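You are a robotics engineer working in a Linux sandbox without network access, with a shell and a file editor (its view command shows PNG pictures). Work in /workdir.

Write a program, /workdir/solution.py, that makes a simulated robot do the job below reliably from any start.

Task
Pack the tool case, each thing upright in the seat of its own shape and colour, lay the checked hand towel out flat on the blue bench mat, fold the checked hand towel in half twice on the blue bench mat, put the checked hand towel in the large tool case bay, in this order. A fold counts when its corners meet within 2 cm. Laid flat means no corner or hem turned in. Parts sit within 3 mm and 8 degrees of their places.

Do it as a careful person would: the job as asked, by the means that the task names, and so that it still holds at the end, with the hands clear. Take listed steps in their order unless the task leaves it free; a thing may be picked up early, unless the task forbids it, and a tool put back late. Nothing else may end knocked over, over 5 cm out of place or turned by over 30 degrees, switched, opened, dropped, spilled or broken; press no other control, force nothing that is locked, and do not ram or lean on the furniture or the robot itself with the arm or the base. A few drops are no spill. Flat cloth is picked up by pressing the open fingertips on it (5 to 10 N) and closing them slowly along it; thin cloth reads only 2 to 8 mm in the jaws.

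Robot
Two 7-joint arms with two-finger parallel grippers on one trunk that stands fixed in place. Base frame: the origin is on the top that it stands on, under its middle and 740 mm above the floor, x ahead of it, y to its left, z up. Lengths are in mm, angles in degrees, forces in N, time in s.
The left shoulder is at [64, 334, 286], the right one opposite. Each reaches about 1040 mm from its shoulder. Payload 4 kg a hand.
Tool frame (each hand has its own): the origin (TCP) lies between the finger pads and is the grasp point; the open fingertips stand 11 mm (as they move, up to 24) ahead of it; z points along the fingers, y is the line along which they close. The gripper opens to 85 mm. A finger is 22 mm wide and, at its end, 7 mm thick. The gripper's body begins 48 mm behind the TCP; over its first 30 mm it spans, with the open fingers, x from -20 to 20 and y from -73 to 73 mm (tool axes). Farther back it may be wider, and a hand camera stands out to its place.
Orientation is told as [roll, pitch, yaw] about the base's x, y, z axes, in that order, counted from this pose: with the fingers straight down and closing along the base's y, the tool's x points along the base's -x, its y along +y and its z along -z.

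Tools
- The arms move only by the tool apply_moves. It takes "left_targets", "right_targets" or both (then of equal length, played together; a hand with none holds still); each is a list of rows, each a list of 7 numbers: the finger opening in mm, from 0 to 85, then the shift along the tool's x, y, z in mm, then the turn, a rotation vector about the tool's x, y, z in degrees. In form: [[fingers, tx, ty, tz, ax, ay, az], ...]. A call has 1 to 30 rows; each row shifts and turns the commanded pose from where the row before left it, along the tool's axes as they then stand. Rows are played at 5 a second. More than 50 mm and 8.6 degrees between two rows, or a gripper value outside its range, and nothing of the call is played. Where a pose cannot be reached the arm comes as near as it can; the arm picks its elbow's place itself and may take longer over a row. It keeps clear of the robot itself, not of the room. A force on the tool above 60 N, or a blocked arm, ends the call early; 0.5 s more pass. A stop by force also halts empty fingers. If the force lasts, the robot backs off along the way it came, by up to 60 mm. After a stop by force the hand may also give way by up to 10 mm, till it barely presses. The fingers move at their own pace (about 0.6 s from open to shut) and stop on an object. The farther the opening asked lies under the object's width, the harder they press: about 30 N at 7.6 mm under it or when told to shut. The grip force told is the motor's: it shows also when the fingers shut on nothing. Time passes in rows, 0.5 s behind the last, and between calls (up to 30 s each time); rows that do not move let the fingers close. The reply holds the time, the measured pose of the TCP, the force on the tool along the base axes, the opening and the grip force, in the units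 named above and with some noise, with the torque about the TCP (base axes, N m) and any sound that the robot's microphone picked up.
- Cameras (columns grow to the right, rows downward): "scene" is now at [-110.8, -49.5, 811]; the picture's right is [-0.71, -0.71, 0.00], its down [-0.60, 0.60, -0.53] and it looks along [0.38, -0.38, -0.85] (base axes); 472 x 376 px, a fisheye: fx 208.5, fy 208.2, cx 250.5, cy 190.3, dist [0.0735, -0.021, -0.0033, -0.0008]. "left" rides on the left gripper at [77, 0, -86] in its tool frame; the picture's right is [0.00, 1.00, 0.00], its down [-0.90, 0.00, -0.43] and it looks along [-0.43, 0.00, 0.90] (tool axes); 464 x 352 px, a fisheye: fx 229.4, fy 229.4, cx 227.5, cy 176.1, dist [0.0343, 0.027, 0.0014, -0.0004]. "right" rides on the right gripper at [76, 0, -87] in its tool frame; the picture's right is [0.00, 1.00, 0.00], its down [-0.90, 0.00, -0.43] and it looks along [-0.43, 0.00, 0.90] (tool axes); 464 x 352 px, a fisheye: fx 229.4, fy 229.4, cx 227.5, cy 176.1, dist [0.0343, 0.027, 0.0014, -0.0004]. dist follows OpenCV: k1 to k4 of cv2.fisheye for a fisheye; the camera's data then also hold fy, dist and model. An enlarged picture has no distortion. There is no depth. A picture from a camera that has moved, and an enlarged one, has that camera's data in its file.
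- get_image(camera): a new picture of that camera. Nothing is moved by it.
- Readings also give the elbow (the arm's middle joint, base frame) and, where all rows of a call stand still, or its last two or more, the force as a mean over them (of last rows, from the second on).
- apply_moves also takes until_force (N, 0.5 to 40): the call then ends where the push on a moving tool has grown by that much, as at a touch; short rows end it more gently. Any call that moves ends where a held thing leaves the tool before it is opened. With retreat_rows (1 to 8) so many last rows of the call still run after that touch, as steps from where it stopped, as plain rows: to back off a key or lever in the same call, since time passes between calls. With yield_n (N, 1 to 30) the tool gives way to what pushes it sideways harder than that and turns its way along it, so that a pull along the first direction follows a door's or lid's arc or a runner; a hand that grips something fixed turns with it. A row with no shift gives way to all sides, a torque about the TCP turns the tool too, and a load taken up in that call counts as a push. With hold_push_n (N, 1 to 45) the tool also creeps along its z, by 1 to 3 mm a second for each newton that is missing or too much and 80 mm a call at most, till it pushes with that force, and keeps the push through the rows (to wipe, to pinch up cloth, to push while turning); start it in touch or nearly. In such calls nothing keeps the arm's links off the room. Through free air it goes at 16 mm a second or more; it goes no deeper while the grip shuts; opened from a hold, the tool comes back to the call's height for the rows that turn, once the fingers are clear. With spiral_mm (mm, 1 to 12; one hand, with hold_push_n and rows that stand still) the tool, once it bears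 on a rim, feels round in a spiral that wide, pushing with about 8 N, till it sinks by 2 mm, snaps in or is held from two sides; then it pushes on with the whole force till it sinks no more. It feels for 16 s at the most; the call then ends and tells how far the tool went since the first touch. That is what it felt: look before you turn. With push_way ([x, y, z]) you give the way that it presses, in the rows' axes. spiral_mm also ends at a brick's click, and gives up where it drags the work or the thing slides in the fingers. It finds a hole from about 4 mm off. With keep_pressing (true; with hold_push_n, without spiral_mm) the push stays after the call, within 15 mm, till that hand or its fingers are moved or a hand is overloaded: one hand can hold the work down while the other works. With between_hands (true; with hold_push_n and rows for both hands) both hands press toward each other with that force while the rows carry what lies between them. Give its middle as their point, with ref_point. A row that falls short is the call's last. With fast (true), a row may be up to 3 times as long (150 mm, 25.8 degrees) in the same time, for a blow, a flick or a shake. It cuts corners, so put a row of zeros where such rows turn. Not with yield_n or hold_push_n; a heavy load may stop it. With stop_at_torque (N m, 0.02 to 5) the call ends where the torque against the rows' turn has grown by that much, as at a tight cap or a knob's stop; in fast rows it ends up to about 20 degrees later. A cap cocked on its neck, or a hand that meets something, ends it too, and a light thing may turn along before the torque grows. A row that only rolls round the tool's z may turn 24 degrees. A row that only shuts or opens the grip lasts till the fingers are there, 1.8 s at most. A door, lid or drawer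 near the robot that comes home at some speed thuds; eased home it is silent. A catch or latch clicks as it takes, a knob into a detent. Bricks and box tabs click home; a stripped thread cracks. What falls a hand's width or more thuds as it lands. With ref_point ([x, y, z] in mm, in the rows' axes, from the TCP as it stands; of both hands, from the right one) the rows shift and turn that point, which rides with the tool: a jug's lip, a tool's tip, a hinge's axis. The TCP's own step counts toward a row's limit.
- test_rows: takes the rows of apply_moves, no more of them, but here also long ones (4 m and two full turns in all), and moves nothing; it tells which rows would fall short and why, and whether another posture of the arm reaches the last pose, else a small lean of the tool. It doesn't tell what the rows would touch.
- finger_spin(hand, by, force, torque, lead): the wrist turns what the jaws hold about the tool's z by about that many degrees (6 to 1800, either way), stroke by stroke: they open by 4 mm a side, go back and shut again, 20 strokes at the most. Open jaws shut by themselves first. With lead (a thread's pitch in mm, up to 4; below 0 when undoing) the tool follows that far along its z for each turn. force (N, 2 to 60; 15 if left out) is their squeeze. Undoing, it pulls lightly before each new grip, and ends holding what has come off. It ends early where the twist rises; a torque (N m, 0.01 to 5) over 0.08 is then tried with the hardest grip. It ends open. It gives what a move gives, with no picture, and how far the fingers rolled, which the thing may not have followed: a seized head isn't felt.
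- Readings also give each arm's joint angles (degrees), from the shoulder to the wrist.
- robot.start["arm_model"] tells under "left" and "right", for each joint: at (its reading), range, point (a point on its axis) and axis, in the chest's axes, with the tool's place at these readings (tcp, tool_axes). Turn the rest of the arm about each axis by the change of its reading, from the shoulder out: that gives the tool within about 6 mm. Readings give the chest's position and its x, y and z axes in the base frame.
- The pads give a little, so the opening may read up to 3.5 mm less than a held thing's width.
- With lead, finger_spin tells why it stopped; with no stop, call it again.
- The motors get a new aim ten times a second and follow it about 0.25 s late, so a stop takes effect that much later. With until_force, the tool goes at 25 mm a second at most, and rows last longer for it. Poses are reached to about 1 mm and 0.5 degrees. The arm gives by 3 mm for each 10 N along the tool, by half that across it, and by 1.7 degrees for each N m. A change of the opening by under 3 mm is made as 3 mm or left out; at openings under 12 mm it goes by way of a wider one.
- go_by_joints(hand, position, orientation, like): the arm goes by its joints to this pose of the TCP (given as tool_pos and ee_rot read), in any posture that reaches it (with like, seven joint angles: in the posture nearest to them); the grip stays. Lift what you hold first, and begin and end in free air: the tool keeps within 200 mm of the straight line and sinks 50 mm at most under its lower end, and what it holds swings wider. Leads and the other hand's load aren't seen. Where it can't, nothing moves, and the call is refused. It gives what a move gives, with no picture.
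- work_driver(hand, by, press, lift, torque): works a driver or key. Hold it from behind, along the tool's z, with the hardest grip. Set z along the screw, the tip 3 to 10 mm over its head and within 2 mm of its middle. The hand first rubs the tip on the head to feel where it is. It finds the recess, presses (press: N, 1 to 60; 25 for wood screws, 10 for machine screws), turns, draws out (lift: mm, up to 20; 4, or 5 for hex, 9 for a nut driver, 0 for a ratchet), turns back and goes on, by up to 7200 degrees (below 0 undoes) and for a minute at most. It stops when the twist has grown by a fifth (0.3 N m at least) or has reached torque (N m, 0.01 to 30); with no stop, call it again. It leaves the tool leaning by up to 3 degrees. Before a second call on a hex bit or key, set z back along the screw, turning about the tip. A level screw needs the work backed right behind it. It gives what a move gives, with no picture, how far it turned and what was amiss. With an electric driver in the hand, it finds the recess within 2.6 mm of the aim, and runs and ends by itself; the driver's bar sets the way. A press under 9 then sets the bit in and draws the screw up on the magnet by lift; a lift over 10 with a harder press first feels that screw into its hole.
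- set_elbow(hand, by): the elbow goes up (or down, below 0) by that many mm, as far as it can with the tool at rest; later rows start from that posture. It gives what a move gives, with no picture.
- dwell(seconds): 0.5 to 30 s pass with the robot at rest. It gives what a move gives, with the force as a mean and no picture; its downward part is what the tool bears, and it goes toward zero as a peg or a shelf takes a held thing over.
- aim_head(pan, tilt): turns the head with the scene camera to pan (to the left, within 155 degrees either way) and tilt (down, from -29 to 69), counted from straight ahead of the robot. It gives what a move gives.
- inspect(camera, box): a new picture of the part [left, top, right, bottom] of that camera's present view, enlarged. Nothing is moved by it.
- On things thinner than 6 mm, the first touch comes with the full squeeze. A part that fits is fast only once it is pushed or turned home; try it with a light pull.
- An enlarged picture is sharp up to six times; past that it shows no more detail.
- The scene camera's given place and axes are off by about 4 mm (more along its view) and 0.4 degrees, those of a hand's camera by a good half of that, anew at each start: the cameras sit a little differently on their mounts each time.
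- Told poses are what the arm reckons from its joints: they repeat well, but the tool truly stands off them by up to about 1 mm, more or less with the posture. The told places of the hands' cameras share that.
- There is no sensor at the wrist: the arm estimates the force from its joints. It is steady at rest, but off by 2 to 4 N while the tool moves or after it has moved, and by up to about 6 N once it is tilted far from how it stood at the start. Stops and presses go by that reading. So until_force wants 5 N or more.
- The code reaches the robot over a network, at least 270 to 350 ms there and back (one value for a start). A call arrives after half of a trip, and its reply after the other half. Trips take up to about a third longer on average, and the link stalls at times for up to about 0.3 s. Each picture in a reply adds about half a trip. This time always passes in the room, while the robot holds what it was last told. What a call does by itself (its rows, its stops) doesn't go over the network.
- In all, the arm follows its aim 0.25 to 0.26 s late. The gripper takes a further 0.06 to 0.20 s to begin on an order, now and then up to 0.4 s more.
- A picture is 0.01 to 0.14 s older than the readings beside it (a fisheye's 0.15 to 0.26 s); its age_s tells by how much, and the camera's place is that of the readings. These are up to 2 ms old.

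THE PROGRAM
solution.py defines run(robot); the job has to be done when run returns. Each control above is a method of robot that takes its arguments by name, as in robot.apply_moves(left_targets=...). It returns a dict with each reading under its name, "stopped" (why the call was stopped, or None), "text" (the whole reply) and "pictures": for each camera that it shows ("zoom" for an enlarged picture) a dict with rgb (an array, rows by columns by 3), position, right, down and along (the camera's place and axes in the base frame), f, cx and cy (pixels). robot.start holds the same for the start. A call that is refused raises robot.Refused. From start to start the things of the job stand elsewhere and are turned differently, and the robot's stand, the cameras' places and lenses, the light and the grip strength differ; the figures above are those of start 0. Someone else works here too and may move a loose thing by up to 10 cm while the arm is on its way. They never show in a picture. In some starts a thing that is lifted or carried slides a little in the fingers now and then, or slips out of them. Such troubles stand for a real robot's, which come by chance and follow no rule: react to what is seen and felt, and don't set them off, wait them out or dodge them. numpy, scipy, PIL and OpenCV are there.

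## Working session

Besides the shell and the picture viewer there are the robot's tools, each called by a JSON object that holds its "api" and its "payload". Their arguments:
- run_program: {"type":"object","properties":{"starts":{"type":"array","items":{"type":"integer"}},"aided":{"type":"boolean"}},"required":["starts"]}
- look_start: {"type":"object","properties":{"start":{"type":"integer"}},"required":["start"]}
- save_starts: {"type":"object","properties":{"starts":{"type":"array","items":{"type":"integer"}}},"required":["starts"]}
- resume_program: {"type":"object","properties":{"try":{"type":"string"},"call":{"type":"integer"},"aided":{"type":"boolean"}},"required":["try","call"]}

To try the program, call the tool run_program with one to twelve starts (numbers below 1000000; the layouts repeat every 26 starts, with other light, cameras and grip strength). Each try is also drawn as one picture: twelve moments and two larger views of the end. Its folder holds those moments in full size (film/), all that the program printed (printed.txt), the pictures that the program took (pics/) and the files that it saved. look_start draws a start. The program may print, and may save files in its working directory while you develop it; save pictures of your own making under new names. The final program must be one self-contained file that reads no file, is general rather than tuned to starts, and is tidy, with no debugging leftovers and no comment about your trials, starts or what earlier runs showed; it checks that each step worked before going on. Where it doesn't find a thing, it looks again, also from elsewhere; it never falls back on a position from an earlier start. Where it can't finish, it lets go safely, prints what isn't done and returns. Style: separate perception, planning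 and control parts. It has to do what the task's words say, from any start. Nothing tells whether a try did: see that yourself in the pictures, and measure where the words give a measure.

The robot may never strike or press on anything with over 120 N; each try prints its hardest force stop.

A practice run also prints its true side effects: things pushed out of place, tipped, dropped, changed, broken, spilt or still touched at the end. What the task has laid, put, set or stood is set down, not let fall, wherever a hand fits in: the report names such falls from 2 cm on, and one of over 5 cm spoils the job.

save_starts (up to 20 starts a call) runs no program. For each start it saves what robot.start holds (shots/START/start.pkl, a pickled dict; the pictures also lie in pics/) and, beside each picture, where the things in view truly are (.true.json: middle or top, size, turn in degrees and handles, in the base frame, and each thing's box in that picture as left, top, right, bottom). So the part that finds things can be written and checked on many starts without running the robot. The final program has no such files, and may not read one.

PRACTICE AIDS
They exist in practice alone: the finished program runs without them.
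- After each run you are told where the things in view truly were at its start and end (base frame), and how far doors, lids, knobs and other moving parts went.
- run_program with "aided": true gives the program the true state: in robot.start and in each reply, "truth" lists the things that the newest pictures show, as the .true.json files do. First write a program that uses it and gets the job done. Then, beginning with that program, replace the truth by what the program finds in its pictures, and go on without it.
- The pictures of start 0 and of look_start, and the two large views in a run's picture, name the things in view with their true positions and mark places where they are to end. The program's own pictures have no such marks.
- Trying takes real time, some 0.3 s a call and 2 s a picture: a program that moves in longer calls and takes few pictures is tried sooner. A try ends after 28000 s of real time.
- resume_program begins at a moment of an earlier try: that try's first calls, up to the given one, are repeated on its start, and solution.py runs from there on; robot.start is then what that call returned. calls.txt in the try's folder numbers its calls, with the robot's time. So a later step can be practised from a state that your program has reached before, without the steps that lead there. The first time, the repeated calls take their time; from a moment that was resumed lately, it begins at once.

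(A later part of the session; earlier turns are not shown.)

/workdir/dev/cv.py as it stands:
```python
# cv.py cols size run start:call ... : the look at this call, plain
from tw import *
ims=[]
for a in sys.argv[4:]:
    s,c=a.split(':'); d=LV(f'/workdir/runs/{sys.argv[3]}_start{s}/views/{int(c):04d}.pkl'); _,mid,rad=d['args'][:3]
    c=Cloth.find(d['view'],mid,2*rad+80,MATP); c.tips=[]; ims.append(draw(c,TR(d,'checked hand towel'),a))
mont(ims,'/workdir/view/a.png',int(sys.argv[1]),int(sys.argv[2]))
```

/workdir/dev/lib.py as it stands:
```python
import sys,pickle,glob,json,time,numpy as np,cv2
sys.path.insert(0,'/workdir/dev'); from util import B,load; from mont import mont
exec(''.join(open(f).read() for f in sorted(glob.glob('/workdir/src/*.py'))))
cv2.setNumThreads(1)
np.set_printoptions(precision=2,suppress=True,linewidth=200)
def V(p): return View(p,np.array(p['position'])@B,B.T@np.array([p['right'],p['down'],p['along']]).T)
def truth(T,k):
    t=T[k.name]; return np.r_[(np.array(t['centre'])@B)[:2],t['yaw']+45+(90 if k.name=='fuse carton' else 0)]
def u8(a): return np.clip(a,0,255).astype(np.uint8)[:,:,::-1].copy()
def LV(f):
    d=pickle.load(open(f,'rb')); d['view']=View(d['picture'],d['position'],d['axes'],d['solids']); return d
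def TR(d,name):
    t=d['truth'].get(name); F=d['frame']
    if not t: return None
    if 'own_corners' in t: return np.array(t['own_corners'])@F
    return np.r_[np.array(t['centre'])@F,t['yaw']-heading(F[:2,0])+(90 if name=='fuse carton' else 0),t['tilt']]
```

```bash
cd /workdir; cat src/h_pack.py
```

```text
# =============================================================================
# The job: finding the way round the bench, and packing the case
# =============================================================================

class Bench:
    """What has been seen on the bench. The right hand works at the case."""

    def __init__(self, arms):
        self.arms = arms
        self.mat = self.case = None

    def find_mat(self):
        for pan in (None, -45, 0, -90, 45, 90):
            if pan is not None:
                self.arms.robot.aim_head(pan=pan, tilt=55)
            view = self.arms.wide_view("scene")
            mat = find_large(view, MAT, (0, 0), 2000)
            if mat:
                mat = fit_thing(view, mat, 10.0, 4.0)
                yaw = mat.yaw + (180 if mat.at @ unit(mat.yaw) < 0 else 0)
                self.arms.set_frame(yaw)
                self.mat = replace(mat, at=turned(mat.at, -yaw), yaw=0.0)
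                return
        raise Trouble("the blue mat is not to be seen")

    def park(self, hand):
        """Draw a hand back, high up before its shoulder."""
        arms, reach = self.arms, self.arms.reach[hand]
        spot = at_height(reach.shoulder[:2] + (260, 20 if hand == "left" else -30), 330)
        if norm(arms.pose(hand).at - spot) > 10:
            arms.go({hand: over(arms.pose(hand), reach.unwound(Pose(spot, 180.0, grip=arms.grip[hand])), 100)})
        arms.raise_elbow(hand)

    def go_to_look(self, spot, z, psi=180.0, hand="right"):
        """Bring the hand's camera to look down on a spot; False if it can't get there."""
        arms, reach = self.arms, self.arms.reach[hand]
        pose = reach.eased(reach.unwound(Pose(at_height(spot, z), psi, grip=arms.grip[hand])))
        path = over(arms.pose(hand), pose)
        if not arms.can({hand: path}):
            return False
        arms.go({hand: path})
        arms.raise_elbow(hand)
        return True

    def find_case(self):
        """Find the case and its seats; seeing them from all sides also shows how the camera sits."""
        arms = self.arms
        for offset in ((300, -75), (450, -75), (300, 75), (0, -200)):
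            if not self.go_to_look(self.mat.outward(offset), 330, 270):
                continue
            view = arms.wide_view("right")
            body = find_large(view, CASE, view.position[:2], 1000)
            seats = find_seats(view, body) if body else {}
            if len(seats) >= 3:
                break
        else:
            raise Trouble("the tool case is not to be seen")
        overview, middle = view, np.mean([seat.at for seat in seats.values()], 0)
        seats.update(find_seats(arms.close_view("right", middle, 160, CASE_FLOOR), body))
        sights = []
        for offset, z, psi in (((0, 0), 150, 270), ((-25, 60), 110, 190), ((-25, -60), 110, 170), ((0, 0), 150, 90)):
            if self.go_to_look(middle + offset, z, psi):
                view = arms.close_view("right", middle + offset, z, CASE_FLOOR)
                sights.append((view, {kind: fit_seat(view, seat, 6.0) for kind, seat in seats.items()
                                      if shows_seat(view, seat)}))
        error, middles = mount_error(sights)
        arms.camera_error["right"] = error
        overview = overview.corrected(error)
        self.mat = fit_thing(overview, self.mat, 15.0, 2.5)
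        self.case = Case(fit_thing(overview, body, 15.0, 4.0),
                         {kind: replace(seats[kind], at=at) for kind, at in middles.items()})

    def find_case_again(self):
        """Look where the case has got to."""
        case = self.case
        if not self.go_to_look(case.body.at - (110, 40), 330, 270):
            raise Trouble("the case is out of reach")
        view = self.arms.wide_view("right")
        body = find_large(view, CASE, case.body.at, 700)
        if not body:
            raise Trouble("the case is not to be seen")
        body = fit_thing(view, body, 15.0, 4.0)
        case.body = replace(body, yaw=case.body.yaw + wrap(body.yaw - case.body.yaw, 180))
        seats = [seat for kind, seat in find_seats(view, body).items()
                 if kind in case.layout and norm(seat.at - case.seat(kind).at) < 15]
        if seats:
            case.follow(seats)

    def foot_at(self, point):
        if self.case.body.beyond(point) < 0:
            return CASE_FLOOR
        return MAT.height if self.mat.beyond(point) < 0 else 0.0


class Packer:
    """Packs the parts into their seats, one by one, and checks each."""

    def __init__(self, bench):
        self.bench, self.arms, self.reach = bench, bench.arms, bench.arms.reach["right"]
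        self.loose, self.packed = {}, set()

    def run(self):
        wanted = [kind for kind in KINDS if kind in self.bench.case.layout]
        tries = dict.fromkeys(wanted, 0)
        self.search(wanted)
        while True:
            left = [kind for kind in wanted if kind not in self.packed and tries[kind] < 7]
            if not left:
                return [kind for kind in KINDS if kind not in self.packed]
            kind = min(left, key=lambda kind: self.awkwardness(kind) + 2 * tries[kind])
            tries[kind] += 1
            try:
                self.pack(kind)
            except Trouble as trouble:
                print(f"{kind.name}: {trouble}")
                self.let_go()

    # ---- looking for parts

    def search_spots(self):
        """Lines of spots along the bench, from the case toward the robot."""
        mat, case = self.bench.mat, self.bench.case.body
        far = mat.inward(case.at)[0] + CASE.length / 2 - 70
        spots = [mat.outward([x, y]) for y in (-MAT.width / 2 - 65, -70, 90)
                 for x in np.arange(far, -MAT.length / 2, -165)]
        return [spot for spot in spots if spot[0] > self.reach.shoulder[0] + 100]

    def search(self, kinds, near=None):
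        """Look along the bench, or outward from a place, till these parts are found."""
        for kind in kinds:
            self.loose.pop(kind, None)
        spots = self.search_spots()
        if near is not None:
            spots = [near] + sorted(spots, key=lambda spot: norm(spot - near))
        for spot in spots:
            if all(kind in self.loose and self.loose[kind].score > 0.55 for kind in kinds):
                return
            if self.bench.go_to_look(spot, 200):
                self.note_parts(self.arms.close_view("right", spot, 140), kinds, spot, 340)

    def note_parts(self, view, kinds, spot, size):
        def ruled_out(part):
            seat = self.bench.case.seat(part.kind)
            taken = [other for other in self.things_but(part.kind) if other.kind.hue is not None
                     or other.kind in self.packed or other.score > part.score]
            return norm(part.at - seat.at) < 12 or any(other.beyond(part.at) < 5 for other in taken)

        for kind in sorted(kinds, key=lambda kind: kind.hue is None):
            part = find_part(view, kind, spot, size, self.bench.foot_at, ruled_out)
            if part and (kind not in self.loose or part.score > self.loose[kind].score):
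                self.loose[kind] = part

    # ---- choosing what to do

    def things_but(self, kind):
        case = self.bench.case
        parts = [*self.loose.values(), *map(case.seat, self.packed)]
        return [part for part in parts if part.kind is not kind] + case.walls()

    def awkwardness(self, kind):
        """Low parts go first, so that the fingers pass over them later; hemmed-in ones wait."""
        if kind not in self.loose:
            return 30.0
        ways = grips(self.loose[kind], self.things_but(kind), self.reach)
        return 0.7 * KINDS.index(kind) + (ways[0].cost if ways else 25.0)

    def resting_place(self, kind):
        """A free spot on the mat, where a part can be gripped anew."""
        things = self.things_but(kind)
        return max((Placed(kind, self.bench.mat.outward([x, y]), 0.0, MAT.height) for x in (150, 60) for y in (-40, 40)),
                   key=lambda spot: min(70.0, *(thing.beyond(spot.at) for thing in things)))

    def plan(self, part):
        """The best transfer that the arm can make: to the seat, or else to the mat for a new grip."""
        things = self.things_but(part.kind)
        ways = grips(part, things, self.reach)
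        found = transfers(ways, self.bench.case.seat(part.kind), things, self.reach, True)[:8]
        found += [replace(way, cost=way.cost + 3)
                  for way in transfers(ways, self.resting_place(part.kind), things, self.reach, False)[:14]]
        for transfer in sorted(found, key=lambda way: way.cost):
            grip = transfer.grip.pose
            path = over(self.arms.pose("right"), grip.backed(85)) + [grip] + carry_path(transfer, things)
            if self.arms.can({"right": path + [transfer.pose()]}):
                return transfer
        raise Trouble("no grip is in reach")

    # ---- doing it

    def pack(self, kind):
        if kind not in self.loose:
            self.search([kind])
        self.arms.raise_elbow("right")
        transfer = self.approach(kind)
        self.take(transfer)
        if not transfer.seated:
            self.lower(transfer)
            return self.release(transfer)
        aimed = self.aim_at_seat(transfer)
        if aimed and self.insert(aimed):
            self.release(aimed)
            return self.check(aimed)
        self.put_by(transfer)
        self.bench.find_case_again()
        raise Trouble("it didn't go into its seat")

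    def approach(self, kind):
        """Stand over the part, and make sure that it is still where it was."""
        for _ in range(5):
            if kind not in self.loose:
                raise Trouble("it is not to be seen")
            part = self.loose[kind]
            transfer = self.plan(part)
            self.arms.go({"right": over(self.arms.pose("right"), transfer.grip.pose.backed(85).but(grip=85))})
            view = self.arms.close_view("right", part.at, kind.length / 2 + 35, part.foot + kind.body)
            seen = find_part(view, kind, part.at, kind.length + 70, lambda at: part.foot)
            if not seen:
                self.search([kind], near=part.at)
                continue
            self.loose[kind] = seen
            turn = 0.0 if kind.round else wrap(seen.yaw - part.yaw, 180)
            if norm(seen.at - part.at) < 8 and abs(turn) < 6:
                return replace(transfer, grip=transfer.grip.moved_to(seen), turn=transfer.turn - turn)
        raise Trouble("it doesn't stay in one place")

    def take(self, transfer):
        arms, grip = self.arms, transfer.grip
        arms.settle("right", grip.pose.shifted(z=grip.part.kind.height + 4))
        if not arms.move({"right": [grip.pose]}, 4.0, until_force=12):
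            raise Trouble("the fingers came down on something")
        arms.go({"right": [grip.holding()] * 2})
        if not -6 < arms.width("right") - grip.width < 2:
            raise Trouble("the fingers did not close on it as they should")
        path = carry_path(transfer, self.things_but(grip.part.kind))
        arms.go({"right": path}, 35.0)
        self.still_holding(transfer)

    def still_holding(self, transfer):
        if self.arms.width("right") < transfer.grip.width - 7:
            raise Trouble("it slipped out")

    def aim_at_seat(self, transfer):
        """The transfer as it has to be for the seat that is now seen, or None."""
        seat = transfer.place
        view = self.arms.close_view("right", seat.at, seat.kind.length / 2 + 25, CASE_FLOOR)
        seen = fit_seat(view, seat, 6.0, 4.0)
        if seen.score < 0.35:
            return None
        self.bench.case.follow([seen])
        turn = 0.0 if seat.kind.round else seen.yaw - seat.yaw
        return replace(transfer, place=seen, turn=transfer.turn + turn)

    def lower(self, transfer):
        """Bring the part down till it touches; tells how far above its place that was."""
        arms, pose = self.arms, transfer.pose()
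        near = pose.shifted(z=RIM_TOP - CASE_FLOOR + 7)
        if norm((arms.pose("right").at - pose.at)[:2]) > 5:
            arms.go({"right": [pose.but(z=max(arms.pose("right").at[2], near.at[2]))]}, 25.0)
        arms.settle("right", near)
        self.still_holding(transfer)
        arms.move({"right": [pose.shifted(z=-1.0)]}, 1.8, until_force=7)
        self.still_holding(transfer)
        return arms.pose("right").at[2] - pose.at[2]

    def insert(self, transfer):
        """Lower the part to the floor of its seat, feeling for the way past the rim."""
        psi = transfer.pose().psi
        for shift in ((0, 0), (1.8, 0), (-1.8, 0), (0, 1.5), (0, -1.5), (3.6, 0), (-3.6, 0)):
            place = replace(transfer.place, at=transfer.place.at + turned(np.array(shift, float), psi))
            short = self.lower(replace(transfer, place=place))
            if not 6 < short < 12:
                return short < 3
            self.arms.go({"right": [self.arms.pose("right").shifted(z=6)]})
        return False

    def release(self, transfer):
        opened = self.arms.pose("right").but(grip=transfer.grip.width + 6)
        self.arms.go({"right": [opened, opened, opened.shifted(z=45)]}, 15.0)
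        self.loose[transfer.place.kind] = transfer.place

    def put_by(self, transfer):
        """Stand the part that is held on the mat."""
        spot = self.resting_place(transfer.place.kind)
        aside = replace(transfer, place=replace(spot, yaw=transfer.place.yaw), seated=False)
        high = transfer.pose().at[2] + 55
        self.arms.go({"right": [self.arms.pose("right").but(z=high), aside.pose().but(z=high),
                                aside.pose().shifted(z=25)]}, 30.0)
        self.lower(aside)
        self.release(aside)

    def check(self, transfer):
        place, kind = transfer.place, transfer.place.kind
        self.arms.go({"right": [transfer.pose().backed(85).but(grip=85)]})
        view = self.arms.close_view("right", place.at, kind.length / 2 + 25, place.foot + kind.body)
        seen = fit_thing(view, place, 8.0, 10.0, RIM_TOP)
        if seen.score < 0.3 or norm(seen.at - place.at) > 3.5 or abs(seen.yaw - place.yaw) > 6:
            self.loose[kind] = replace(seen, foot=CASE_FLOOR + 3)
            raise Trouble("it doesn't sit in its seat")
        del self.loose[kind]
        self.packed.add(kind)

    def let_go(self):
        pose = self.arms.pose("right")
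        opened = pose.but(grip=min(85.0, self.arms.width("right") + 10))
        self.arms.move({"right": [opened, opened.but(z=max(pose.at[2], 110))]}, 25.0)
        self.arms.move({"right": [self.arms.pose("right").but(grip=85)]})
```

```bash
cd /workdir; python3 dev/folds.py 111; cat dev/tw.py dev/util.py | head -60
```

```text
0 c153 flat [390,275,390,279] 1.0 top 20
0 c173  F1 T [397,141,396,138] w [2.8,2.5] top [225,44,18] [620,42,16] bottom-top [-1,-4,-14] [-2,33,-12] gap 35 z 24
0 c195   F2 T [206,149,196,137] w [2.8,4.5] gathered 24 22 top [425,60,23] next [2,-3,-17] [8,-1,-19] [-9,-12,-19] GAP 24 z 28
0 c212   BAY F [160,193,129,184] w [34.0,4.8] top [679,-36,25] next [22,-20,-15] [10,-36,-15] [5,-32,-19] GAP 40 z 41
0 c329 flat [387,272,394,275] 1.0 top 19
0 c349  F1 T [400,140,395,136] w [2.5,2.8] top [231,50,23] [623,39,13] bottom-top [-8,-10,-19] [-4,1,-9] gap 23 z 23
0 c372   F2 T [203,144,200,136] w [3.2,3.5] gathered 26 20 top [433,58,18] next [3,1,-12] [-4,-7,-14] [-28,11,-14] GAP 33 z 19
0 c389   BAY T [133,178,134,182] w [34.5,4.8] top [692,-65,22] next [1,0,-12] [-7,2,-15] [16,18,-16] GAP 29 z 37
2 c322 flat [388,272,386,271] 1.0 top 15
2 c342  F1 T [399,139,392,135] w [2.5,2.5] top [229,43,6] [625,45,9] bottom-top [-3,0,-1] [-4,0,-2] gap 5 z 13
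2 c364   F2 T [202,141,200,135] w [3.5,4.0] gathered 29 24 top [430,54,12] next [2,4,0] [-3,-1,-7] [-13,0,-8] GAP 17 z 20
2 c381   BAY T [131,200,134,177] w [33.5,5.2] top [693,-55,12] next [3,1,-1] [-1,1,-6] [19,22,-6] GAP 30 z 36
3 c132 flat [391,277,389,274] 1.0 top 11
3 c152  F1 T [399,138,395,141] w [2.4,2.4] top [227,40,7] [624,41,6] bottom-top [1,0,-1] [3,0,-2] gap 3 z 13
3 c175   F2 T [202,140,200,139] w [3.5,4.5] gathered 28 24 top [432,57,11] next [-1,-6,0] [-3,-3,-6] [-8,-6,-7] GAP 12 z 18
3 c192   BAY T [146,180,131,166] w [34.4,6.4] top [701,-77,12] next [-8,2,0] [-13,7,-5] [-14,7,-6] GAP 17 z 46
3 c288 flat [389,274,391,275] 1.0 top 13
3 c308  F1 T [399,139,394,139] w [2.4,2.4] top [228,39,6] [625,46,6] bottom-top [-1,4,0] [-1,-7,1] gap 7 z 16
3 c331   F2 F [194,175,218,137] w [4.8,2.4] gathered 29 10 top [432,64,5] next [34,72,1] [11,79,-1] [-5,-11,0] GAP 92 z 36
6 c206 flat [393,274,388,272] 1.0 top 16
6 c226  F1 T [400,137,394,139] w [2.3,2.8] top [228,42,18] [624,48,17] bottom-top [8,-2,-13] [1,-5,-12] gap 15 z 18
6 c248   F2 F [197,163,225,137] w [3.9,2.3] gathered 27 8 top [434,71,18] next [36,60,-13] [-10,73,-14] [-4,-19,-14] GAP 92 z 35
6 c321 flat [392,275,392,274] 1.0 top 27
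6 c341  F1 T [394,138,394,138] w [2.8,2.8] top [230,44,9] [624,43,6] bottom-top [0,-4,0] [-17,14,-2] gap 22 z 17
6 c364   F2 T [200,142,201,135] w [3.7,3.9] gathered 29 26 top [436,58,12] next [-17,11,-4] [-5,-11,-7] [-10,-6,-8] GAP 25 z 20
6 c381   BAY T [137,187,139,177] w [34.5,6.4] top [706,-64,17] next [14,17,-7] [-9,2,-9] [-3,4,-11] GAP 28 z 41
7 c131 flat [386,274,384,271] 1.0 top 12
7 c151  F1 T [391,136,388,138] w [2.4,2.7] top [231,45,9] [625,40,5] bottom-top [1,-3,-1] [2,1,-1] gap 3 z 15
7 c174   F2 T [199,139,202,138] w [3.1,4.4] gathered 24 20 top [434,64,7] next [1,-11,-2] [-2,-3,-3] [-10,-8,-3] GAP 13 z 21
7 c191   BAY T [136,178,125,168] w [34.0,6.5] top [701,-77,9] next [-10,3,-1] [-9,5,-2] [-10,7,-3] GAP 13 z 44
7 c325 flat [386,273,383,269] 0.99 top 11
7 c345  F1 T [397,137,393,139] w [2.7,2.7] top [229,42,5] [627,40,6] bottom-top [4,5,0] [-1,2,-1] gap 6 z 15
7 c368   F2 T [201,138,201,139] w [3.7,4.8] gathered 31 23 top [429,49,11] next [2,1,-2] [2,8,-7] [-5,-2,-7] GAP 12 z 21
7 c385   BAY T [131,188,130,164] w [34.0,7.5] top [697,-74,8] next [-3,2,-1] [29,15,-2] [7,29,4] GAP 35 z 40
9 c132 flat [385,274,391,269] 0.99 top 12
9 c152  F1 T [398,138,390,138] w [2.9,2.9] top [227,44,5] [623,44,7] bottom-top [3,1,-1] [0,0,-1] gap 3 z 15
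9 c175   F2 T [201,141,200,138] w [3.5,5.8] gathered 29 21 top [425,52,12] next [4,-1,0] [5,8,-1] [-2,-4,-7] GAP 15 z 24
9 c192   BAY T [134,193,134,184] w [33.6,4.5] top [684,-52,12] next [-1,-14,5] [14,-20,0] [5,-20,-5] GAP 24 z 32
9 c344 flat [390,274,395,274] 1.0 top 14
9 c364  F1 T [400,136,392,136] w [1.9,2.6] top [226,47,15] [622,49,21] bottom-top [-1,-3,-11] [1,-2,-16] gap 16 z 25
9 c386   F2 T [200,142,200,136] w [3.5,4.8] gathered 29 26 top [435,60,25] next [0,-2,-15] [-1,-4,-16] [-15,-8,-21] GAP 27 z 28
9 c403   BAY T [147,198,130,193] w [33.6,6.1] top [704,-66,27] next [-1,0,-14] [-11,4,-18] [5,5,-21] GAP 22 z 28
11 c194 flat [384,273,387,271] 1.0 top 15
11 c214  F1 T [391,137,390,136] w [2.9,2.5] top [228,43,10] [622,41,16] bottom-top [6,2,-2] [5,1,-8] gap 9 z 16
11 c237   F2 T [205,142,200,137] w [4.0,5.1] gathered 26 22 top [434,58,23] next [11,4,-13] [9,7,-19] [-4,-8,-19] GAP 22 z 36
11 c254   BAY T [133,198,132,173] w [33.6,5.1] top [691,-41,22] next [5,-30,-5] [3,-26,-13] [-10,-21,-16] GAP 31 z 35
16 c234 flat [392,276,396,275] 0.97 top 25
16 c255  F1 T [401,140,399,137] w [2.4,2.4] top [233,52,21] [626,49,12] bottom-top [-5,-2,-17] [-5,1,-8] gap 18 z 21
16 c278   F2 F [200,162,218,136] w [3.5,2.4] gathered 27 11 top [430,68,14] next [35,80,-9] [34,77,-10] [-8,-2,-10] GAP 93 z 40
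17 c150 flat [387,275,394,274] 0.99 top 13
17 c170  F1 T [396,139,394,138] w [2.8,2.8] top [229,45,13] [625,49,8] bottom-top [-1,0,-9] [-1,-2,-1] gap 9 z 16
17 c193   F2 T [202,141,202,139] w [2.8,4.4] gathered 25 23 top [432,65,10] next [0,-7,0] [1,6,-6] [-12,-9,-6] GAP 20 z 25
17 c210   BAY T [131,183,140,172] w [34.0,8.0] top [711,-69,22] next [-10,0,-1] [3,21,-15] [-14,33,-16] GAP 39 z 41
17 c305 flat [389,274,397,276] 1.0 top 16
17 c325  F1 T [400,139,395,139] w [2.8,2.4] top [229,43,12] [618,54,18] bottom-top [0,5,-1] [7,-5,-14] gap 17 z 18
17 c348   F2 F [196,177,210,138] w [2.0,3.2] gathered 30 29 top [418,51,20] next [11,-6,-16] [15,48,-16] [1,23,-15] GAP 54 z 32
18 c190 flat [388,272,386,276] 0.99 top 15
18 c211  F1 T [395,138,386,139] w [2.4,3.2] top [227,43,18] [623,36,7] bottom-top [-1,-2,-10] [-2,0,-3] gap 10 z 18
18 c233   F2 T [203,141,199,138] w [4.1,4.8] gathered 27 27 top [434,59,10] next [1,0,-3] [0,-5,-6] [-8,-7,-6] GAP 12 z 18
18 c249   BAY T [134,193,137,170] w [34.0,5.2] top [690,-65,15] next [-2,3,-2] [4,-3,-9] [20,16,-9] GAP 27 z 34
19 c187 flat [387,275,391,275] 1.0 top 21
19 c207  F1 T [395,139,395,138] w [2.9,2.9] top [224,41,7] [621,36,6] bottom-top [5,6,-3] [2,2,0] gap 8 z 14
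19 c230   F2 T [212,143,199,142] w [1.6,2.3] gathered 28 24 top [430,53,4] next [17,10,2] [-7,11,0] [-25,-5,1] GAP 45 z 35
19 c247   BAY T [133,168,142,178] w [33.5,4.7] top [699,-68,8] next [3,-11,0] [-2,35,1] [-16,63,0] GAP 76 z 49
20 c304 flat [388,275,389,268] 0.98 top 24
20 c324  F1 T [399,140,394,136] w [2.8,2.8] top [232,50,25] [623,41,7] bottom-top [-4,-7,-18] [-2,0,-3] gap 20 z 25
20 c347   F2 F [195,182,226,131] w [3.8,2.4] gathered 24 9 top [429,58,7] next [38,76,-3] [36,88,-3] [1,10,-3] GAP 95 z 33
from lib import *
MATP=Placed(MAT,np.array([425.,44.5]))
def draw(c,truth=None,label='',extra=()):
    p=c.plan; im=u8(p.rgb); px=lambda a:tuple(np.round((np.array(a)[:2]-p.corner)/p.step).astype(int).tolist())
    cv2.polylines(im,[np.round((c.outline-p.corner)/p.step).astype(np.int32)],True,(0,255,0),1)
    if truth is not None:
        for t in truth: cv2.circle(im,px(p.where(t[None,:2],t[2:3])[0]),5,(255,0,255),2)
    for t in c.tips:
        for s,h in zip(t.sides,t.hems): cv2.line(im,px(t.at),px(t.at+40*s),(0,int(255*h),int(255*h)),2)
    for e in extra: cv2.drawMarker(im,px(e),(255,255,0),cv2.MARKER_CROSS,12,2)
    lo,hi=np.maximum(np.array(px(c.outline.min(0)-30)),0),np.array(px(c.outline.max(0)+30)); im=np.ascontiguousarray(im[lo[1]:hi[1],lo[0]:hi[0]][::-1])
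    for t in c.tips:
        x,y=np.array(px(t.at-12*t.inward))-lo; cv2.putText(im,f'{t.sure*9.99:.0f}',(int(x)-5,int(im.shape[0]-y)+5),0,.6,(0,0,0),2)
    cv2.putText(im,f'{label} {c.spread:.2f}'+('' if c.whole else ' CUT'),(2,14),0,.5,(255,255,255),3);cv2.putText(im,f'{label} {c.spread:.2f}'+('' if c.whole else ' CUT'),(2,14),0,.5,(0,0,0),1)
    return im
if __name__=='__main__':
    ims=[]
    for f in ['runs/011_start0/pics/087_zoom','runs/010_start0/pics/063_zoom','runs/010_start0/pics/085_zoom','runs/013_start0/pics/123_zoom','runs/009_start0/pics/042_zoom','runs/009_start0/pics/059_zoom']:
        t=time.time(); c=Cloth.find(V(load(f)),np.array([420.,120]),620,MATP); c.tips; print(time.time()-t,rectangle(c.outline)); ims.append(draw(c))
    mont(ims,'view/a.png',3,480)
import json, cv2, numpy as np, pickle, glob
S=np.sqrt(.5)
B=np.array([[S,S,0],[-S,S,0],[0,0,1]])   # columns u,v,z in base
def load(path):
    path=path.replace('.png','')
    d=json.load(open(path+'.json')); d={k:(np.array(v) if isinstance(v,list) else v) for k,v in d.items()}
    d['rgb']=cv2.imread(path+'.png')[:,:,::-1].copy(); return d
def project(p,P):
    d=np.asarray(P,float)-p['position']
    x,y,z=d@p['right'],d@p['down'],d@p['along']
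    if p.get('model')=='fisheye':
        r=np.hypot(x,y)+1e-9; t=np.arctan2(r,z); k=p['dist']
        td=t*(1+k[0]*t**2+k[1]*t**4+k[2]*t**6+k[3]*t**8)
        return np.stack([p['cx']+p['f']*td*x/r,p['cy']+p['fy']*td*y/r],-1)
    z=np.where(z>1e-3,z,1e-3)
    return np.stack([p['cx']+p['f']*x/z,p['cy']+p['f']*y/z],-1)
def ortho(p,u0,u1,v0,v1,z,res=1.0):
    U,V=np.meshgrid(np.arange(u0,u1,res),np.arange(v1,v0,-res))
    P=np.stack([U,V,np.full_like(U,z,dtype=float)],-1)@B.T
    q=project(p,P).astype(np.float32)
    return cv2.remap(p['rgb'],q[...,0],q[...,1],cv2.INTER_CUBIC)
def grid(im,u0,u1,v0,v1,res,step):
    im=im.copy()
    for u in np.arange(np.ceil(u0/step)*step,u1,step):
        x=int(round((u-u0)/res)); im[::3,min(x,im.shape[1]-1)]=(0,255,255); cv2.putText(im,str(int(u)),(x+2,12),0,.4,(0,255,0),1)
    for v in np.arange(np.ceil(v0/step)*step,v1,step):
        y=int(round((v1-v)/res)); im[min(y,im.shape[0]-1),::3]=(0,255,255); cv2.putText(im,str(int(v)),(2,y-2),0,.4,(0,255,0),1)
    return im
```

```bash
cd /workdir/dev; python3 cv.py 4 380 111 0:212 2:381 3:192 7:191 7:385 9:192 17:210 18:249; grep -h "AT stow" ../runs/111_start18/log.txt ../runs/111_start3/log.txt ../runs/111_start2/log.txt | cut -c1-220
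```

```text
[473|576|c240] AT stow gather [[430, 54, 4], [423, 52, 4], [431, 58, 10], [432, 59, 7]] [(34.0, 0), (11.6, 22)]
[483|608|c242] AT stow carry [[693, -200, 48], [701, -177, 49], [716, -236, 50], [711, -216, 48]] [(34.0, 0), (5.2, 16)]
[489|631|c243] AT stow carry [[694, -68, 7], [710, -49, 6], [690, -65, 15], [688, -62, 13]] [(34.0, 0), (5.2, 15)]
[493|638|c245] AT stow release [[694, -68, 6], [710, -49, 6], [690, -65, 15], [688, -62, 13]] [(34.0, 0), (34.0, 0)]
[351|447|c182] AT stow gather [[420, 51, 4], [425, 54, 5], [427, 51, 7], [427, 56, 9]] [(34.4, 0), (12.8, 21)]
[360|479|c184] AT stow carry [[696, -177, 47], [697, -177, 47], [702, -194, 43], [708, -194, 43]] [(34.4, 0), (6.7, 6)]
[367|500|c185] AT stow carry [[687, -69, 7], [688, -70, 8], [693, -74, 13], [701, -76, 12]] [(34.4, 0), (6.4, 6)]
[371|508|c187] AT stow release [[687, -70, 6], [688, -70, 7], [693, -75, 12], [701, -77, 12]] [(34.4, 0), (33.6, 0)]
[741|881|c371] AT stow gather [[428, 54, 13], [428, 58, 12], [422, 53, 5], [413, 54, 4]] [(33.5, 0), (12.0, 21)]
[750|911|c373] AT stow carry [[720, -209, 43], [719, -199, 43], [704, -181, 43], [716, -166, 44]] [(33.5, 0), (5.2, 23)]
[756|935|c374] AT stow carry [[693, -55, 12], [696, -54, 11], [692, -54, 6], [712, -33, 6]] [(33.5, 0), (5.2, 23)]
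[760|942|c376] AT stow release [[693, -55, 12], [696, -54, 11], [692, -54, 6], [712, -33, 6]] [(33.5, 0), (34.0, 0)]
```

View /workdir/view/a.png

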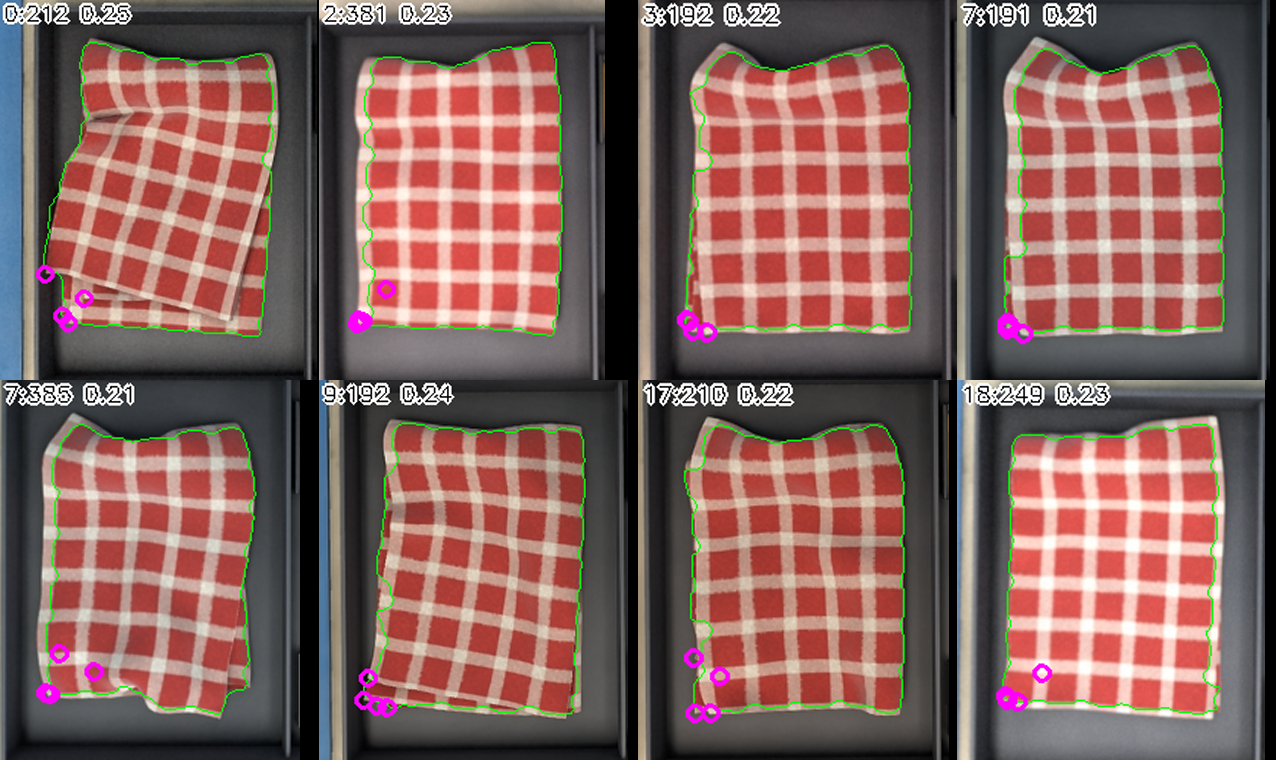

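```bash
cd /workdir/runs; for s in 7 17 9 11 0; do echo "== $s"; grep -h "AT stow" 111_start$s/log.txt | grep -v release | cut -d' ' -f3- | tr -d ' ' | cut -c1-130; done; echo; for s in 0 6 16 19 20; do echo "== $s"; grep -h "CORNERS step1\|AT thwise pinch" 111_start$s/log.txt | sed 's/sides \[[^]]*\]//' | tr -d ' ' | cut -c1-130; done; grep -l " pat" */log.txt | head
```

```text
== 7
stowgather[[419,58,4],[429,63,4],[431,55,5],[429,65,7]][(34.0,0),(11.9,26)]
stowcarry[[697,-200,48],[700,-200,46],[702,-214,44],[717,-207,47]][(34.0,0),(6.5,10)]
stowcarry[[691,-70,6],[692,-72,7],[692,-73,9],[701,-76,9]][(34.0,0),(6.5,9)]
stowgather[[419,49,4],[426,60,4],[427,52,9],[424,53,10]][(34.0,0),(10.5,28)]
stowcarry[[706,-169,49],[710,-164,49],[706,-182,45],[707,-182,45]][(34.0,0),(8.2,22)]
stowcarry[[704,-45,12],[726,-59,6],[694,-71,11],[696,-73,11]][(34.0,0),(7.5,21)]
== 17
stowgather[[417,57,4],[431,73,4],[428,58,10],[429,66,10]][(34.0,0),(10.0,37)]
stowcarry[[721,-170,46],[713,-179,42],[716,-194,39],[714,-197,44]][(34.0,0),(8.0,30)]
stowcarry[[697,-36,6],[714,-48,7],[701,-67,22],[710,-68,23]][(34.0,0),(8.0,30)]
== 9
stowgather[[415,46,4],[425,57,10],[422,49,11],[418,49,11]][(33.6,0),(8.3,45)]
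stowcarry[[707,-169,36],[710,-172,40],[716,-197,42],[720,-203,48]][(33.6,0),(4.5,28)]
stowcarry[[689,-72,7],[698,-72,12],[683,-66,17],[685,-51,12]][(33.6,0),(4.5,27)]
stowgather[[431,59,27],[431,56,10],[430,55,8],[415,52,4]][(33.6,0),(8.0,40)]
stowcarry[[729,-220,46],[713,-202,46],[704,-204,49],[710,-170,50]][(33.6,0),(6.1,31)]
stowcarry[[704,-66,27],[703,-66,13],[693,-62,9],[709,-61,6]][(33.6,0),(6.1,30)]
== 11
stowgather[[424,51,4],[436,67,4],[438,63,10],[427,60,22]][(33.6,0),(10.1,41)]
stowcarry[[682,-192,60],[704,-198,53],[716,-218,46],[759,-234,60]][(33.6,0),(6.1,24)]
stowcarry[[681,-62,6],[694,-67,10],[695,-70,16],[693,-40,23]][(33.6,0),(5.1,41)]
== 0
stowgather[[424,57,4],[405,46,4],[420,69,29],[417,56,6]][(34.0,0),(10.8,29)]
stowcarry[[716,-201,39],[700,-183,45],[715,-249,78],[709,-201,60]][(34.0,0),(4.8,19)]
stowcarry[[689,-72,10],[684,-68,6],[679,-36,24],[701,-56,10]][(34.0,0),(4.8,21)]
stowgather[[430,61,19],[432,62,6],[424,54,4],[401,71,4]][(34.5,0),(10.5,28)]
stowcarry[[699,-219,49],[700,-201,47],[694,-203,49],[715,-171,58]][(34.5,0),(5.2,30)]
stowcarry[[693,-65,24],[693,-65,10],[685,-63,7],[708,-47,6]][(34.5,0),(4.8,30)]

== 0
[290|347|c153]CORNERSstep1True[[222,184,13],[222,-84,18],[618,-84,19],[619,175,20]]gap30gap20open1.0top20.0
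[310|365|c162]ATthwisepinch[[222,164,13],[223,-67,17],[621,-67,18],[620,158,20]][(3.2,4),(3.2,3)]
[673|886|c329]CORNERSstep1True[[623,-79,10],[623,197,10],[230,201,9],[233,-64,19]]gap30gap20open1.0top19.0
[695|904|c338]ATthwisepinch[[628,-57,10],[626,177,11],[228,184,8],[234,-45,19]][(3.5,3),(3.2,4)]
== 6
[393|473|c206]CORNERSstep1True[[227,-72,15],[234,195,4],[621,197,6],[621,-65,15]]gap30gap20open1.0top16.0
[414|493|c215]ATthwisepinch[[228,-61,13],[232,176,4],[625,179,5],[624,-47,15]][(2.3,38),(2.8,10)]
[650|841|c321]CORNERSstep1True[[626,-71,4],[616,193,27],[234,203,4],[230,-66,5]]gap30gap20open1.0top27.0
[672|859|c330]ATthwisepinch[[629,-52,4],[618,174,26],[232,185,4],[232,-48,5]][(2.8,13),(2.8,6)]
== 16
[451|495|c234]CORNERSstep1True[[223,203,9],[231,-65,18],[623,-63,11],[610,190,25]]gap30gap20open0.97top25.0
[472|514|c243]ATthwisepinch[[224,188,12],[229,-45,18],[624,-46,10],[613,171,26]][(2.4,24),(3.1,2)]
== 19
[359|410|c187]CORNERSstep1True[[626,196,4],[622,-78,4],[229,-78,6],[233,189,15]]gap30gap20open1.0top21.0
[379|430|c196]ATthwisepinch[[627,179,4],[626,-58,4],[229,-60,4],[232,169,14]][(3.1,5),(2.9,11)]
== 20
[575|622|c304]CORNERSstep1True[[217,185,5],[241,-78,24],[624,-67,8],[606,199,18]]gap30gap20open0.98top24.0
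[596|642|c313]ATthwisepinch[[217,163,8],[238,-62,25],[629,-48,4],[609,180,18]][(3.5,5),(3.1,4)]
018_start4/log.txt
069_start2/log.txt
075_start7/log.txt
079_start7/log.txt
102_start5/log.txt
```

```bash
cd /workdir/runs; for r in 069_start2 075_start7 079_start7 102_start5; do echo "== $r"; grep -h " pat\|CORNERS\|PAIRS" $r/log.txt | cut -c1-170 | tail -9; done; cat ../src/e_plan.py
```

```text
== 069_start2
[155|164|c6] CORNERS flat [[612, 202, 4], [614, -67, 15], [233, -63, 5], [217, 180, 4]] gap3 0 gap2 0 open 0.97 top 20.0
    self.arms.go({hand: self.in_reach(hand, path) for hand, path in paths.items()}, step)
== 075_start7
[355|460|c49] pat<<module> l [276.6  61.1  22.3 270.   -0.1   0.3  70. ] e[0.3 0.2 1.1 0. ] w70.4 gf0.1 F[-0.6  1.1  0.5] j[87, 50, 30, 93, -32, 46, -89] el62 r [466.2  5
[356|462|c50] pat<<module> l [275.8  61.   59.4 270.   -0.1  -0.2  70. ] e[-0.5  0.1 -0.8 -0. ] w70.4 gf0.1 F[-0.7  1.6 -2. ] j[88, 46, 31, 92, -29, 50, -91] el71 r [465.
[357|464|c52] PAIRS pat [(1, 0, [233, 176, 6], [2, 19, 2]), (2, 3, [619, 168, 8], [1, 11, 2])] top 23.0
[359|465|c53] pat<<module> l [376.2  57.4  60.1 270.    0.    0.   70. ] e[-0.1 -0.1 -0.1  0. ] w70.4 gf0.1 F[-0.8  1.7 -0.4] j[80, 56, 31, 69, -29, 62, -93] el77 r [567.
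[362|467|c54] pat<<module> l [376.3  57.2  21.7 270.    0.3  -0.1  70. ] e[-0.  -0.3  0.5  0. ] w70.4 gf0.1 F[2.2 0.8 0.7] j[80, 59, 30, 70, -30, 58, -92] el73 r [565.3  
[363|470|c55] pat<<module> l [376.5  57.7  60.4 270.   -0.3  -0.1  70. ] e[ 0.2  0.2  0.2 -0. ] w70.4 gf0.0 F[-0.1  1.9 -0.7] j[80, 56, 30, 68, -28, 63, -93] el79 r [566.
[364|471|c57] PAIRS pat [(1, 0, [233, 176, 6], [2, 19, 2]), (2, 3, [619, 168, 8], [1, 11, 2])] top 23.0
[376|480|c63] PAIRS after [(1, 0, [233, 176, 6], [2, 19, 2]), (2, 3, [619, 168, 8], [1, 11, 2])] top 23.0
[384|485|c68] CORNERS end [[235, 195, 8], [233, 176, 6], [619, 168, 8], [620, 179, 10]] gap3 19 gap2 19 open 0.51 top 23.0
== 079_start7
[372|51|c20] pat<<module> l [375.   53.2  63.8 269.9   0.2   0.1  55. ] e[ 0.7 -0.3  0.  -0.1] w53.7 gf0.0 F[-0.3  2.5 -0.7] j[88, 60, 48, 69, -44, 68, -85] el31 r [575.1
[395|71|c30] CORNERS patted [[228, 175, 5], [230, 179, 4], [619, 177, 6], [620, 176, 5]] gap3 4 gap2 4 open 0.52 top 18.0
[434|163|c49] CORNERS f [[274, 180, 375], [287, 185, 397], [303, 221, 42], [293, 209, 42]] gap3 26 gap2 16 open 0.05 top 413.0
[437|171|c51] CORNERS f0.25 [[335, 178, 316], [346, 184, 339], [336, 224, 4], [308, 209, 4]] gap3 32 gap2 32 open 0.09 top 355.0
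[439|179|c53] CORNERS f0.5 [[396, 178, 258], [406, 184, 281], [335, 223, 4], [308, 209, 4]] gap3 30 gap2 30 open 0.16 top 298.0
[443|189|c55] CORNERS f [[517, 177, 142], [525, 183, 166], [335, 223, 4], [311, 209, 4]] gap3 28 gap2 28 open 0.31 top 182.0
[451|215|c61] CORNERS f [[339, 197, 7], [353, 209, 24], [336, 224, 4], [310, 209, 4]] gap3 48 gap2 43 open 0.27 top 41.0
[460|230|c68] CORNERS out [[334, 202, 8], [309, 210, 5], [335, 223, 4], [310, 209, 4]] gap3 29 gap2 29 open 0.26 top 32.0
[469|237|c73] CORNERS end [[334, 202, 8], [309, 210, 5], [335, 223, 4], [310, 209, 4]] gap3 29 gap2 29 open 0.26 top 32.0
== 102_start5
[308|5|c6] CORNERS strip [[233, 60, 6], [228, 66, 4], [619, 66, 4], [622, 59, 4]] gap3 8 gap2 8 open 0.52 top 18.0
[333|53|c18] CORNERS tent [[233, 62, 6], [228, 66, 4], [619, 66, 4], [622, 60, 4]] gap3 7 gap2 7 open 0.52 top 17.0
    H.carry({h:p[:3] for h,p in paths.items()},20.); widths('top',arms)


# =============================================================================
# Planning: reach, room for the fingers, and grips on the parts
# =============================================================================

class Reach:
    """A quick guess of what an arm reaches, from its shoulder, its links and its wrist."""

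    def __init__(self, model, chest_position, chest_axes):
        points = np.array(model["point"], float)
        self.shoulder = chest_position + chest_axes @ np.r_[points[0, :2], points[1, 2]]
        self.hand_length = norm(np.array(model["tcp"]) - points[5])
        upper, fore = norm(points[3] - points[1]), norm(points[5] - points[3])
        self.longest = upper + fore
        self.shortest = np.sqrt(upper ** 2 + fore ** 2 + 2 * upper * fore * unit(model["range"][3][1])[0])

    def wrist(self, pose):
        return pose.backed(self.hand_length).at - self.shoulder

    def spare(self, pose):
        """How far the wrist stays from the nearest and farthest that it can be."""
        distance = norm(self.wrist(pose))
        return min(distance - self.shortest, self.longest - distance)

    def winding(self, pose):
        """The last joint's angle, about; it stops short of half a turn either way."""
        return pose.psi - 180 - heading(self.wrist(pose))

    def unwound(self, pose):
        return pose.but(psi=pose.psi - 360 * np.round(self.winding(pose) / 360))

    def eased(self, pose, spare=25.0):
        """The pose with as little more lean as brings it well into reach."""
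        outward = unit(heading(pose.at[:2] - self.shoulder[:2]))
        far = norm(self.wrist(pose)) > (self.shortest + self.longest) / 2
        for lean in np.arange(0.0, 50.0, 2.0):
            eased = pose.but(lean=pose.lean + outward * (lean if far else -lean))
            if self.spare(eased) >= spare:
                break
        return eased


@lru_cache(maxsize=64)
def hand_solids(opening):
    """Points round each pad, each finger's links, the gripper's body and the camera, in the tool's axes."""
    def finger(side, rises):
        return np.array([(x * (11 if rise < 35 else 20), side * (opening / 2 + out), tip_reach(opening) - rise)
                         for rise in rises for x in (-1, 0, 1) for out in (0, np.interp(rise, (15, 48), (7.5, 31)))])

    def across(*places):
        return np.array([(x, y, z) for x, z in places for y in (-35, 0, 35)], float)

    return ([finger(side, rises) for side in (-1, 1) for rises in ((0, 8, 15), (15, 23, 31, 40, 48, 62))]
            + [across((-20, -48), (20, -48), (-38, -80), (38, -80)), across((60, -70), (92, -80))])


def clearance(pose, things):
    """The least gap between the hand and upright things, and between its body and the bench."""
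    local = np.vstack(hand_solids(pose.grip))
    points = pose.at + local @ pose.axes().T
    least = points[local[:, 2] < -20, 2].min() - MAT.height - 5
    for thing in things:
        beside, above = thing.beyond(points[:, :2]), points[:, 2] - thing.foot - thing.kind.height
        least = min(least, np.maximum(beside, above).min())
    return least


@dataclass(eq=False)
class Grip:
    """A way to take a part: the hand's pose at it, open, and the part's width between the fingers."""
    part: Placed
    pose: Pose
    width: float
    cost: float = 0.0

    def holding(self):
        return self.pose.but(grip=self.width - 10.0)

    def at(self, place, turn):
        """The holding pose that stands the part on a place, turned by that much."""
        return self.holding().carried(at_height(self.part.at, self.part.foot),
                                      at_height(place.at, place.foot), turn)

    def moved_to(self, part):
        turn = 0.0 if part.kind.round else wrap(part.yaw - self.part.yaw, 180)
        return replace(self, part=part, pose=self.at(part, turn).but(grip=self.pose.grip))


@dataclass(eq=False)
class Transfer:
    """A grip, and the place and turn with which the part is set down."""
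    grip: Grip
    place: Placed
    turn: float
    cost: float
    seated: bool

    def pose(self):
        return self.grip.at(self.place, self.turn)


def tight(gap, wanted):
    return max(0.0, wanted - gap) / wanted


def arm_cost(reach, pose):
    """What speaks against a pose; infinite where the arm would not get there."""
    spare, winding = min(reach.spare(pose), reach.spare(pose.shifted(z=50))), abs(reach.winding(pose))
    if spare < 5 or winding > 168:
        return np.inf
    return 3 * tight(spare, 35) ** 2 + 2 * ramp(winding, 120, 168) + winding / 400


def grips(part, things, reach):
    """Ways to take a part with the pads flat on its sides, the best first."""
    kind = part.kind
    if kind.round:
        sides = [(psi, kind.width) for psi in np.arange(0.0, 360.0, 15.0)]
    else:
        sides = [(part.yaw + quarter * 90, kind.length if quarter % 2 else kind.width) for quarter in range(4)]
    found = []
    for psi, width in sides:
        if width > 70:
            continue
        tip_height = np.clip(kind.body - 10, 8.5, 11.5)
        for lean in (0, -10, 10, -20, 20, -32, 32, -45, -55):
            upright = Pose(np.zeros(3), psi, lean * unit(psi))
            fingers, dip = upright.axes()[:, 2], 11 * abs(unit(lean)[1])
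            tip = at_height(part.at + 8 * fingers[:2], part.foot + tip_height + dip * (1 - ramp(abs(lean), 0, 150)))
            pose = reach.unwound(upright.but(at=tip - tip_reach(width) * fingers))
            cost = arm_cost(reach, pose) + (lean / 30) ** 2 + 0.3 * (width > kind.width)
            if cost == np.inf:
                continue
            for play in (7.0, 5.0, 3.5):
                pose = pose.but(grip=min(85.0, width + 2 * play))
                gap = clearance(pose, things)
                if gap >= play:
                    break
            if gap >= 1.0:
                found.append(Grip(part, pose, width, cost + 5 * tight(min(gap, play), 6) ** 2))
    return sorted(found, key=lambda grip: grip.cost)


def transfers(ways, place, things, reach, seated):
    """Ways to stand a part on a place with one of these grips, the best first."""
    found = []
    for grip in ways[:24]:
        part = grip.part
        turns = np.arange(-180.0, 181.0, 15.0) if part.kind.round else \
            wrap(place.yaw - part.yaw, 180) + np.array([-180.0, 0.0, 180.0])
        rated = [(arm_cost(reach, grip.at(place, turn)) + abs(turn) / 300, turn) for turn in turns]
        for cost, turn in sorted(pair for pair in rated if pair[0] < np.inf)[:8]:
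            gap = clearance(grip.at(place, turn).but(grip=grip.width + 6), things)
            if gap >= 1.0:
                found.append(Transfer(grip, place, turn, grip.cost + cost + 4 * tight(gap, 6) ** 2, seated))
    return sorted(found, key=lambda transfer: transfer.cost)


def carry_path(transfer, things):
    """From the lift to a hover from which the camera looks straight down on the place, past the part."""
    grip, part, place = transfer.grip, transfer.grip.part, transfer.place
    ahead = unit(transfer.pose().psi) * (part.kind.length / 2 + 36)
    shares = np.linspace(0, 1, 3 + int(abs(transfer.turn) / 25))
    line = part.at + np.outer(np.linspace(0, 1, 30), place.at + ahead - part.at)
    below = [thing.foot + thing.kind.height for thing in things
             if thing.beyond(line).min() < part.kind.length / 2 + 40]
    height = max(below + [MAT.height + 10]) + 9
    return [grip.at(Placed(part.kind, part.at + share * (place.at + ahead - part.at), foot=height),
                    share * transfer.turn) for share in shares]


def over(start, end, height=100.0):
    """A path that keeps the fingers above the things on the bench."""
    path = [start.but(z=height)] if start.at[2] < height - 25 else []
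    return path + ([end.but(z=height), end] if end.at[2] < height - 25 else [end])
```

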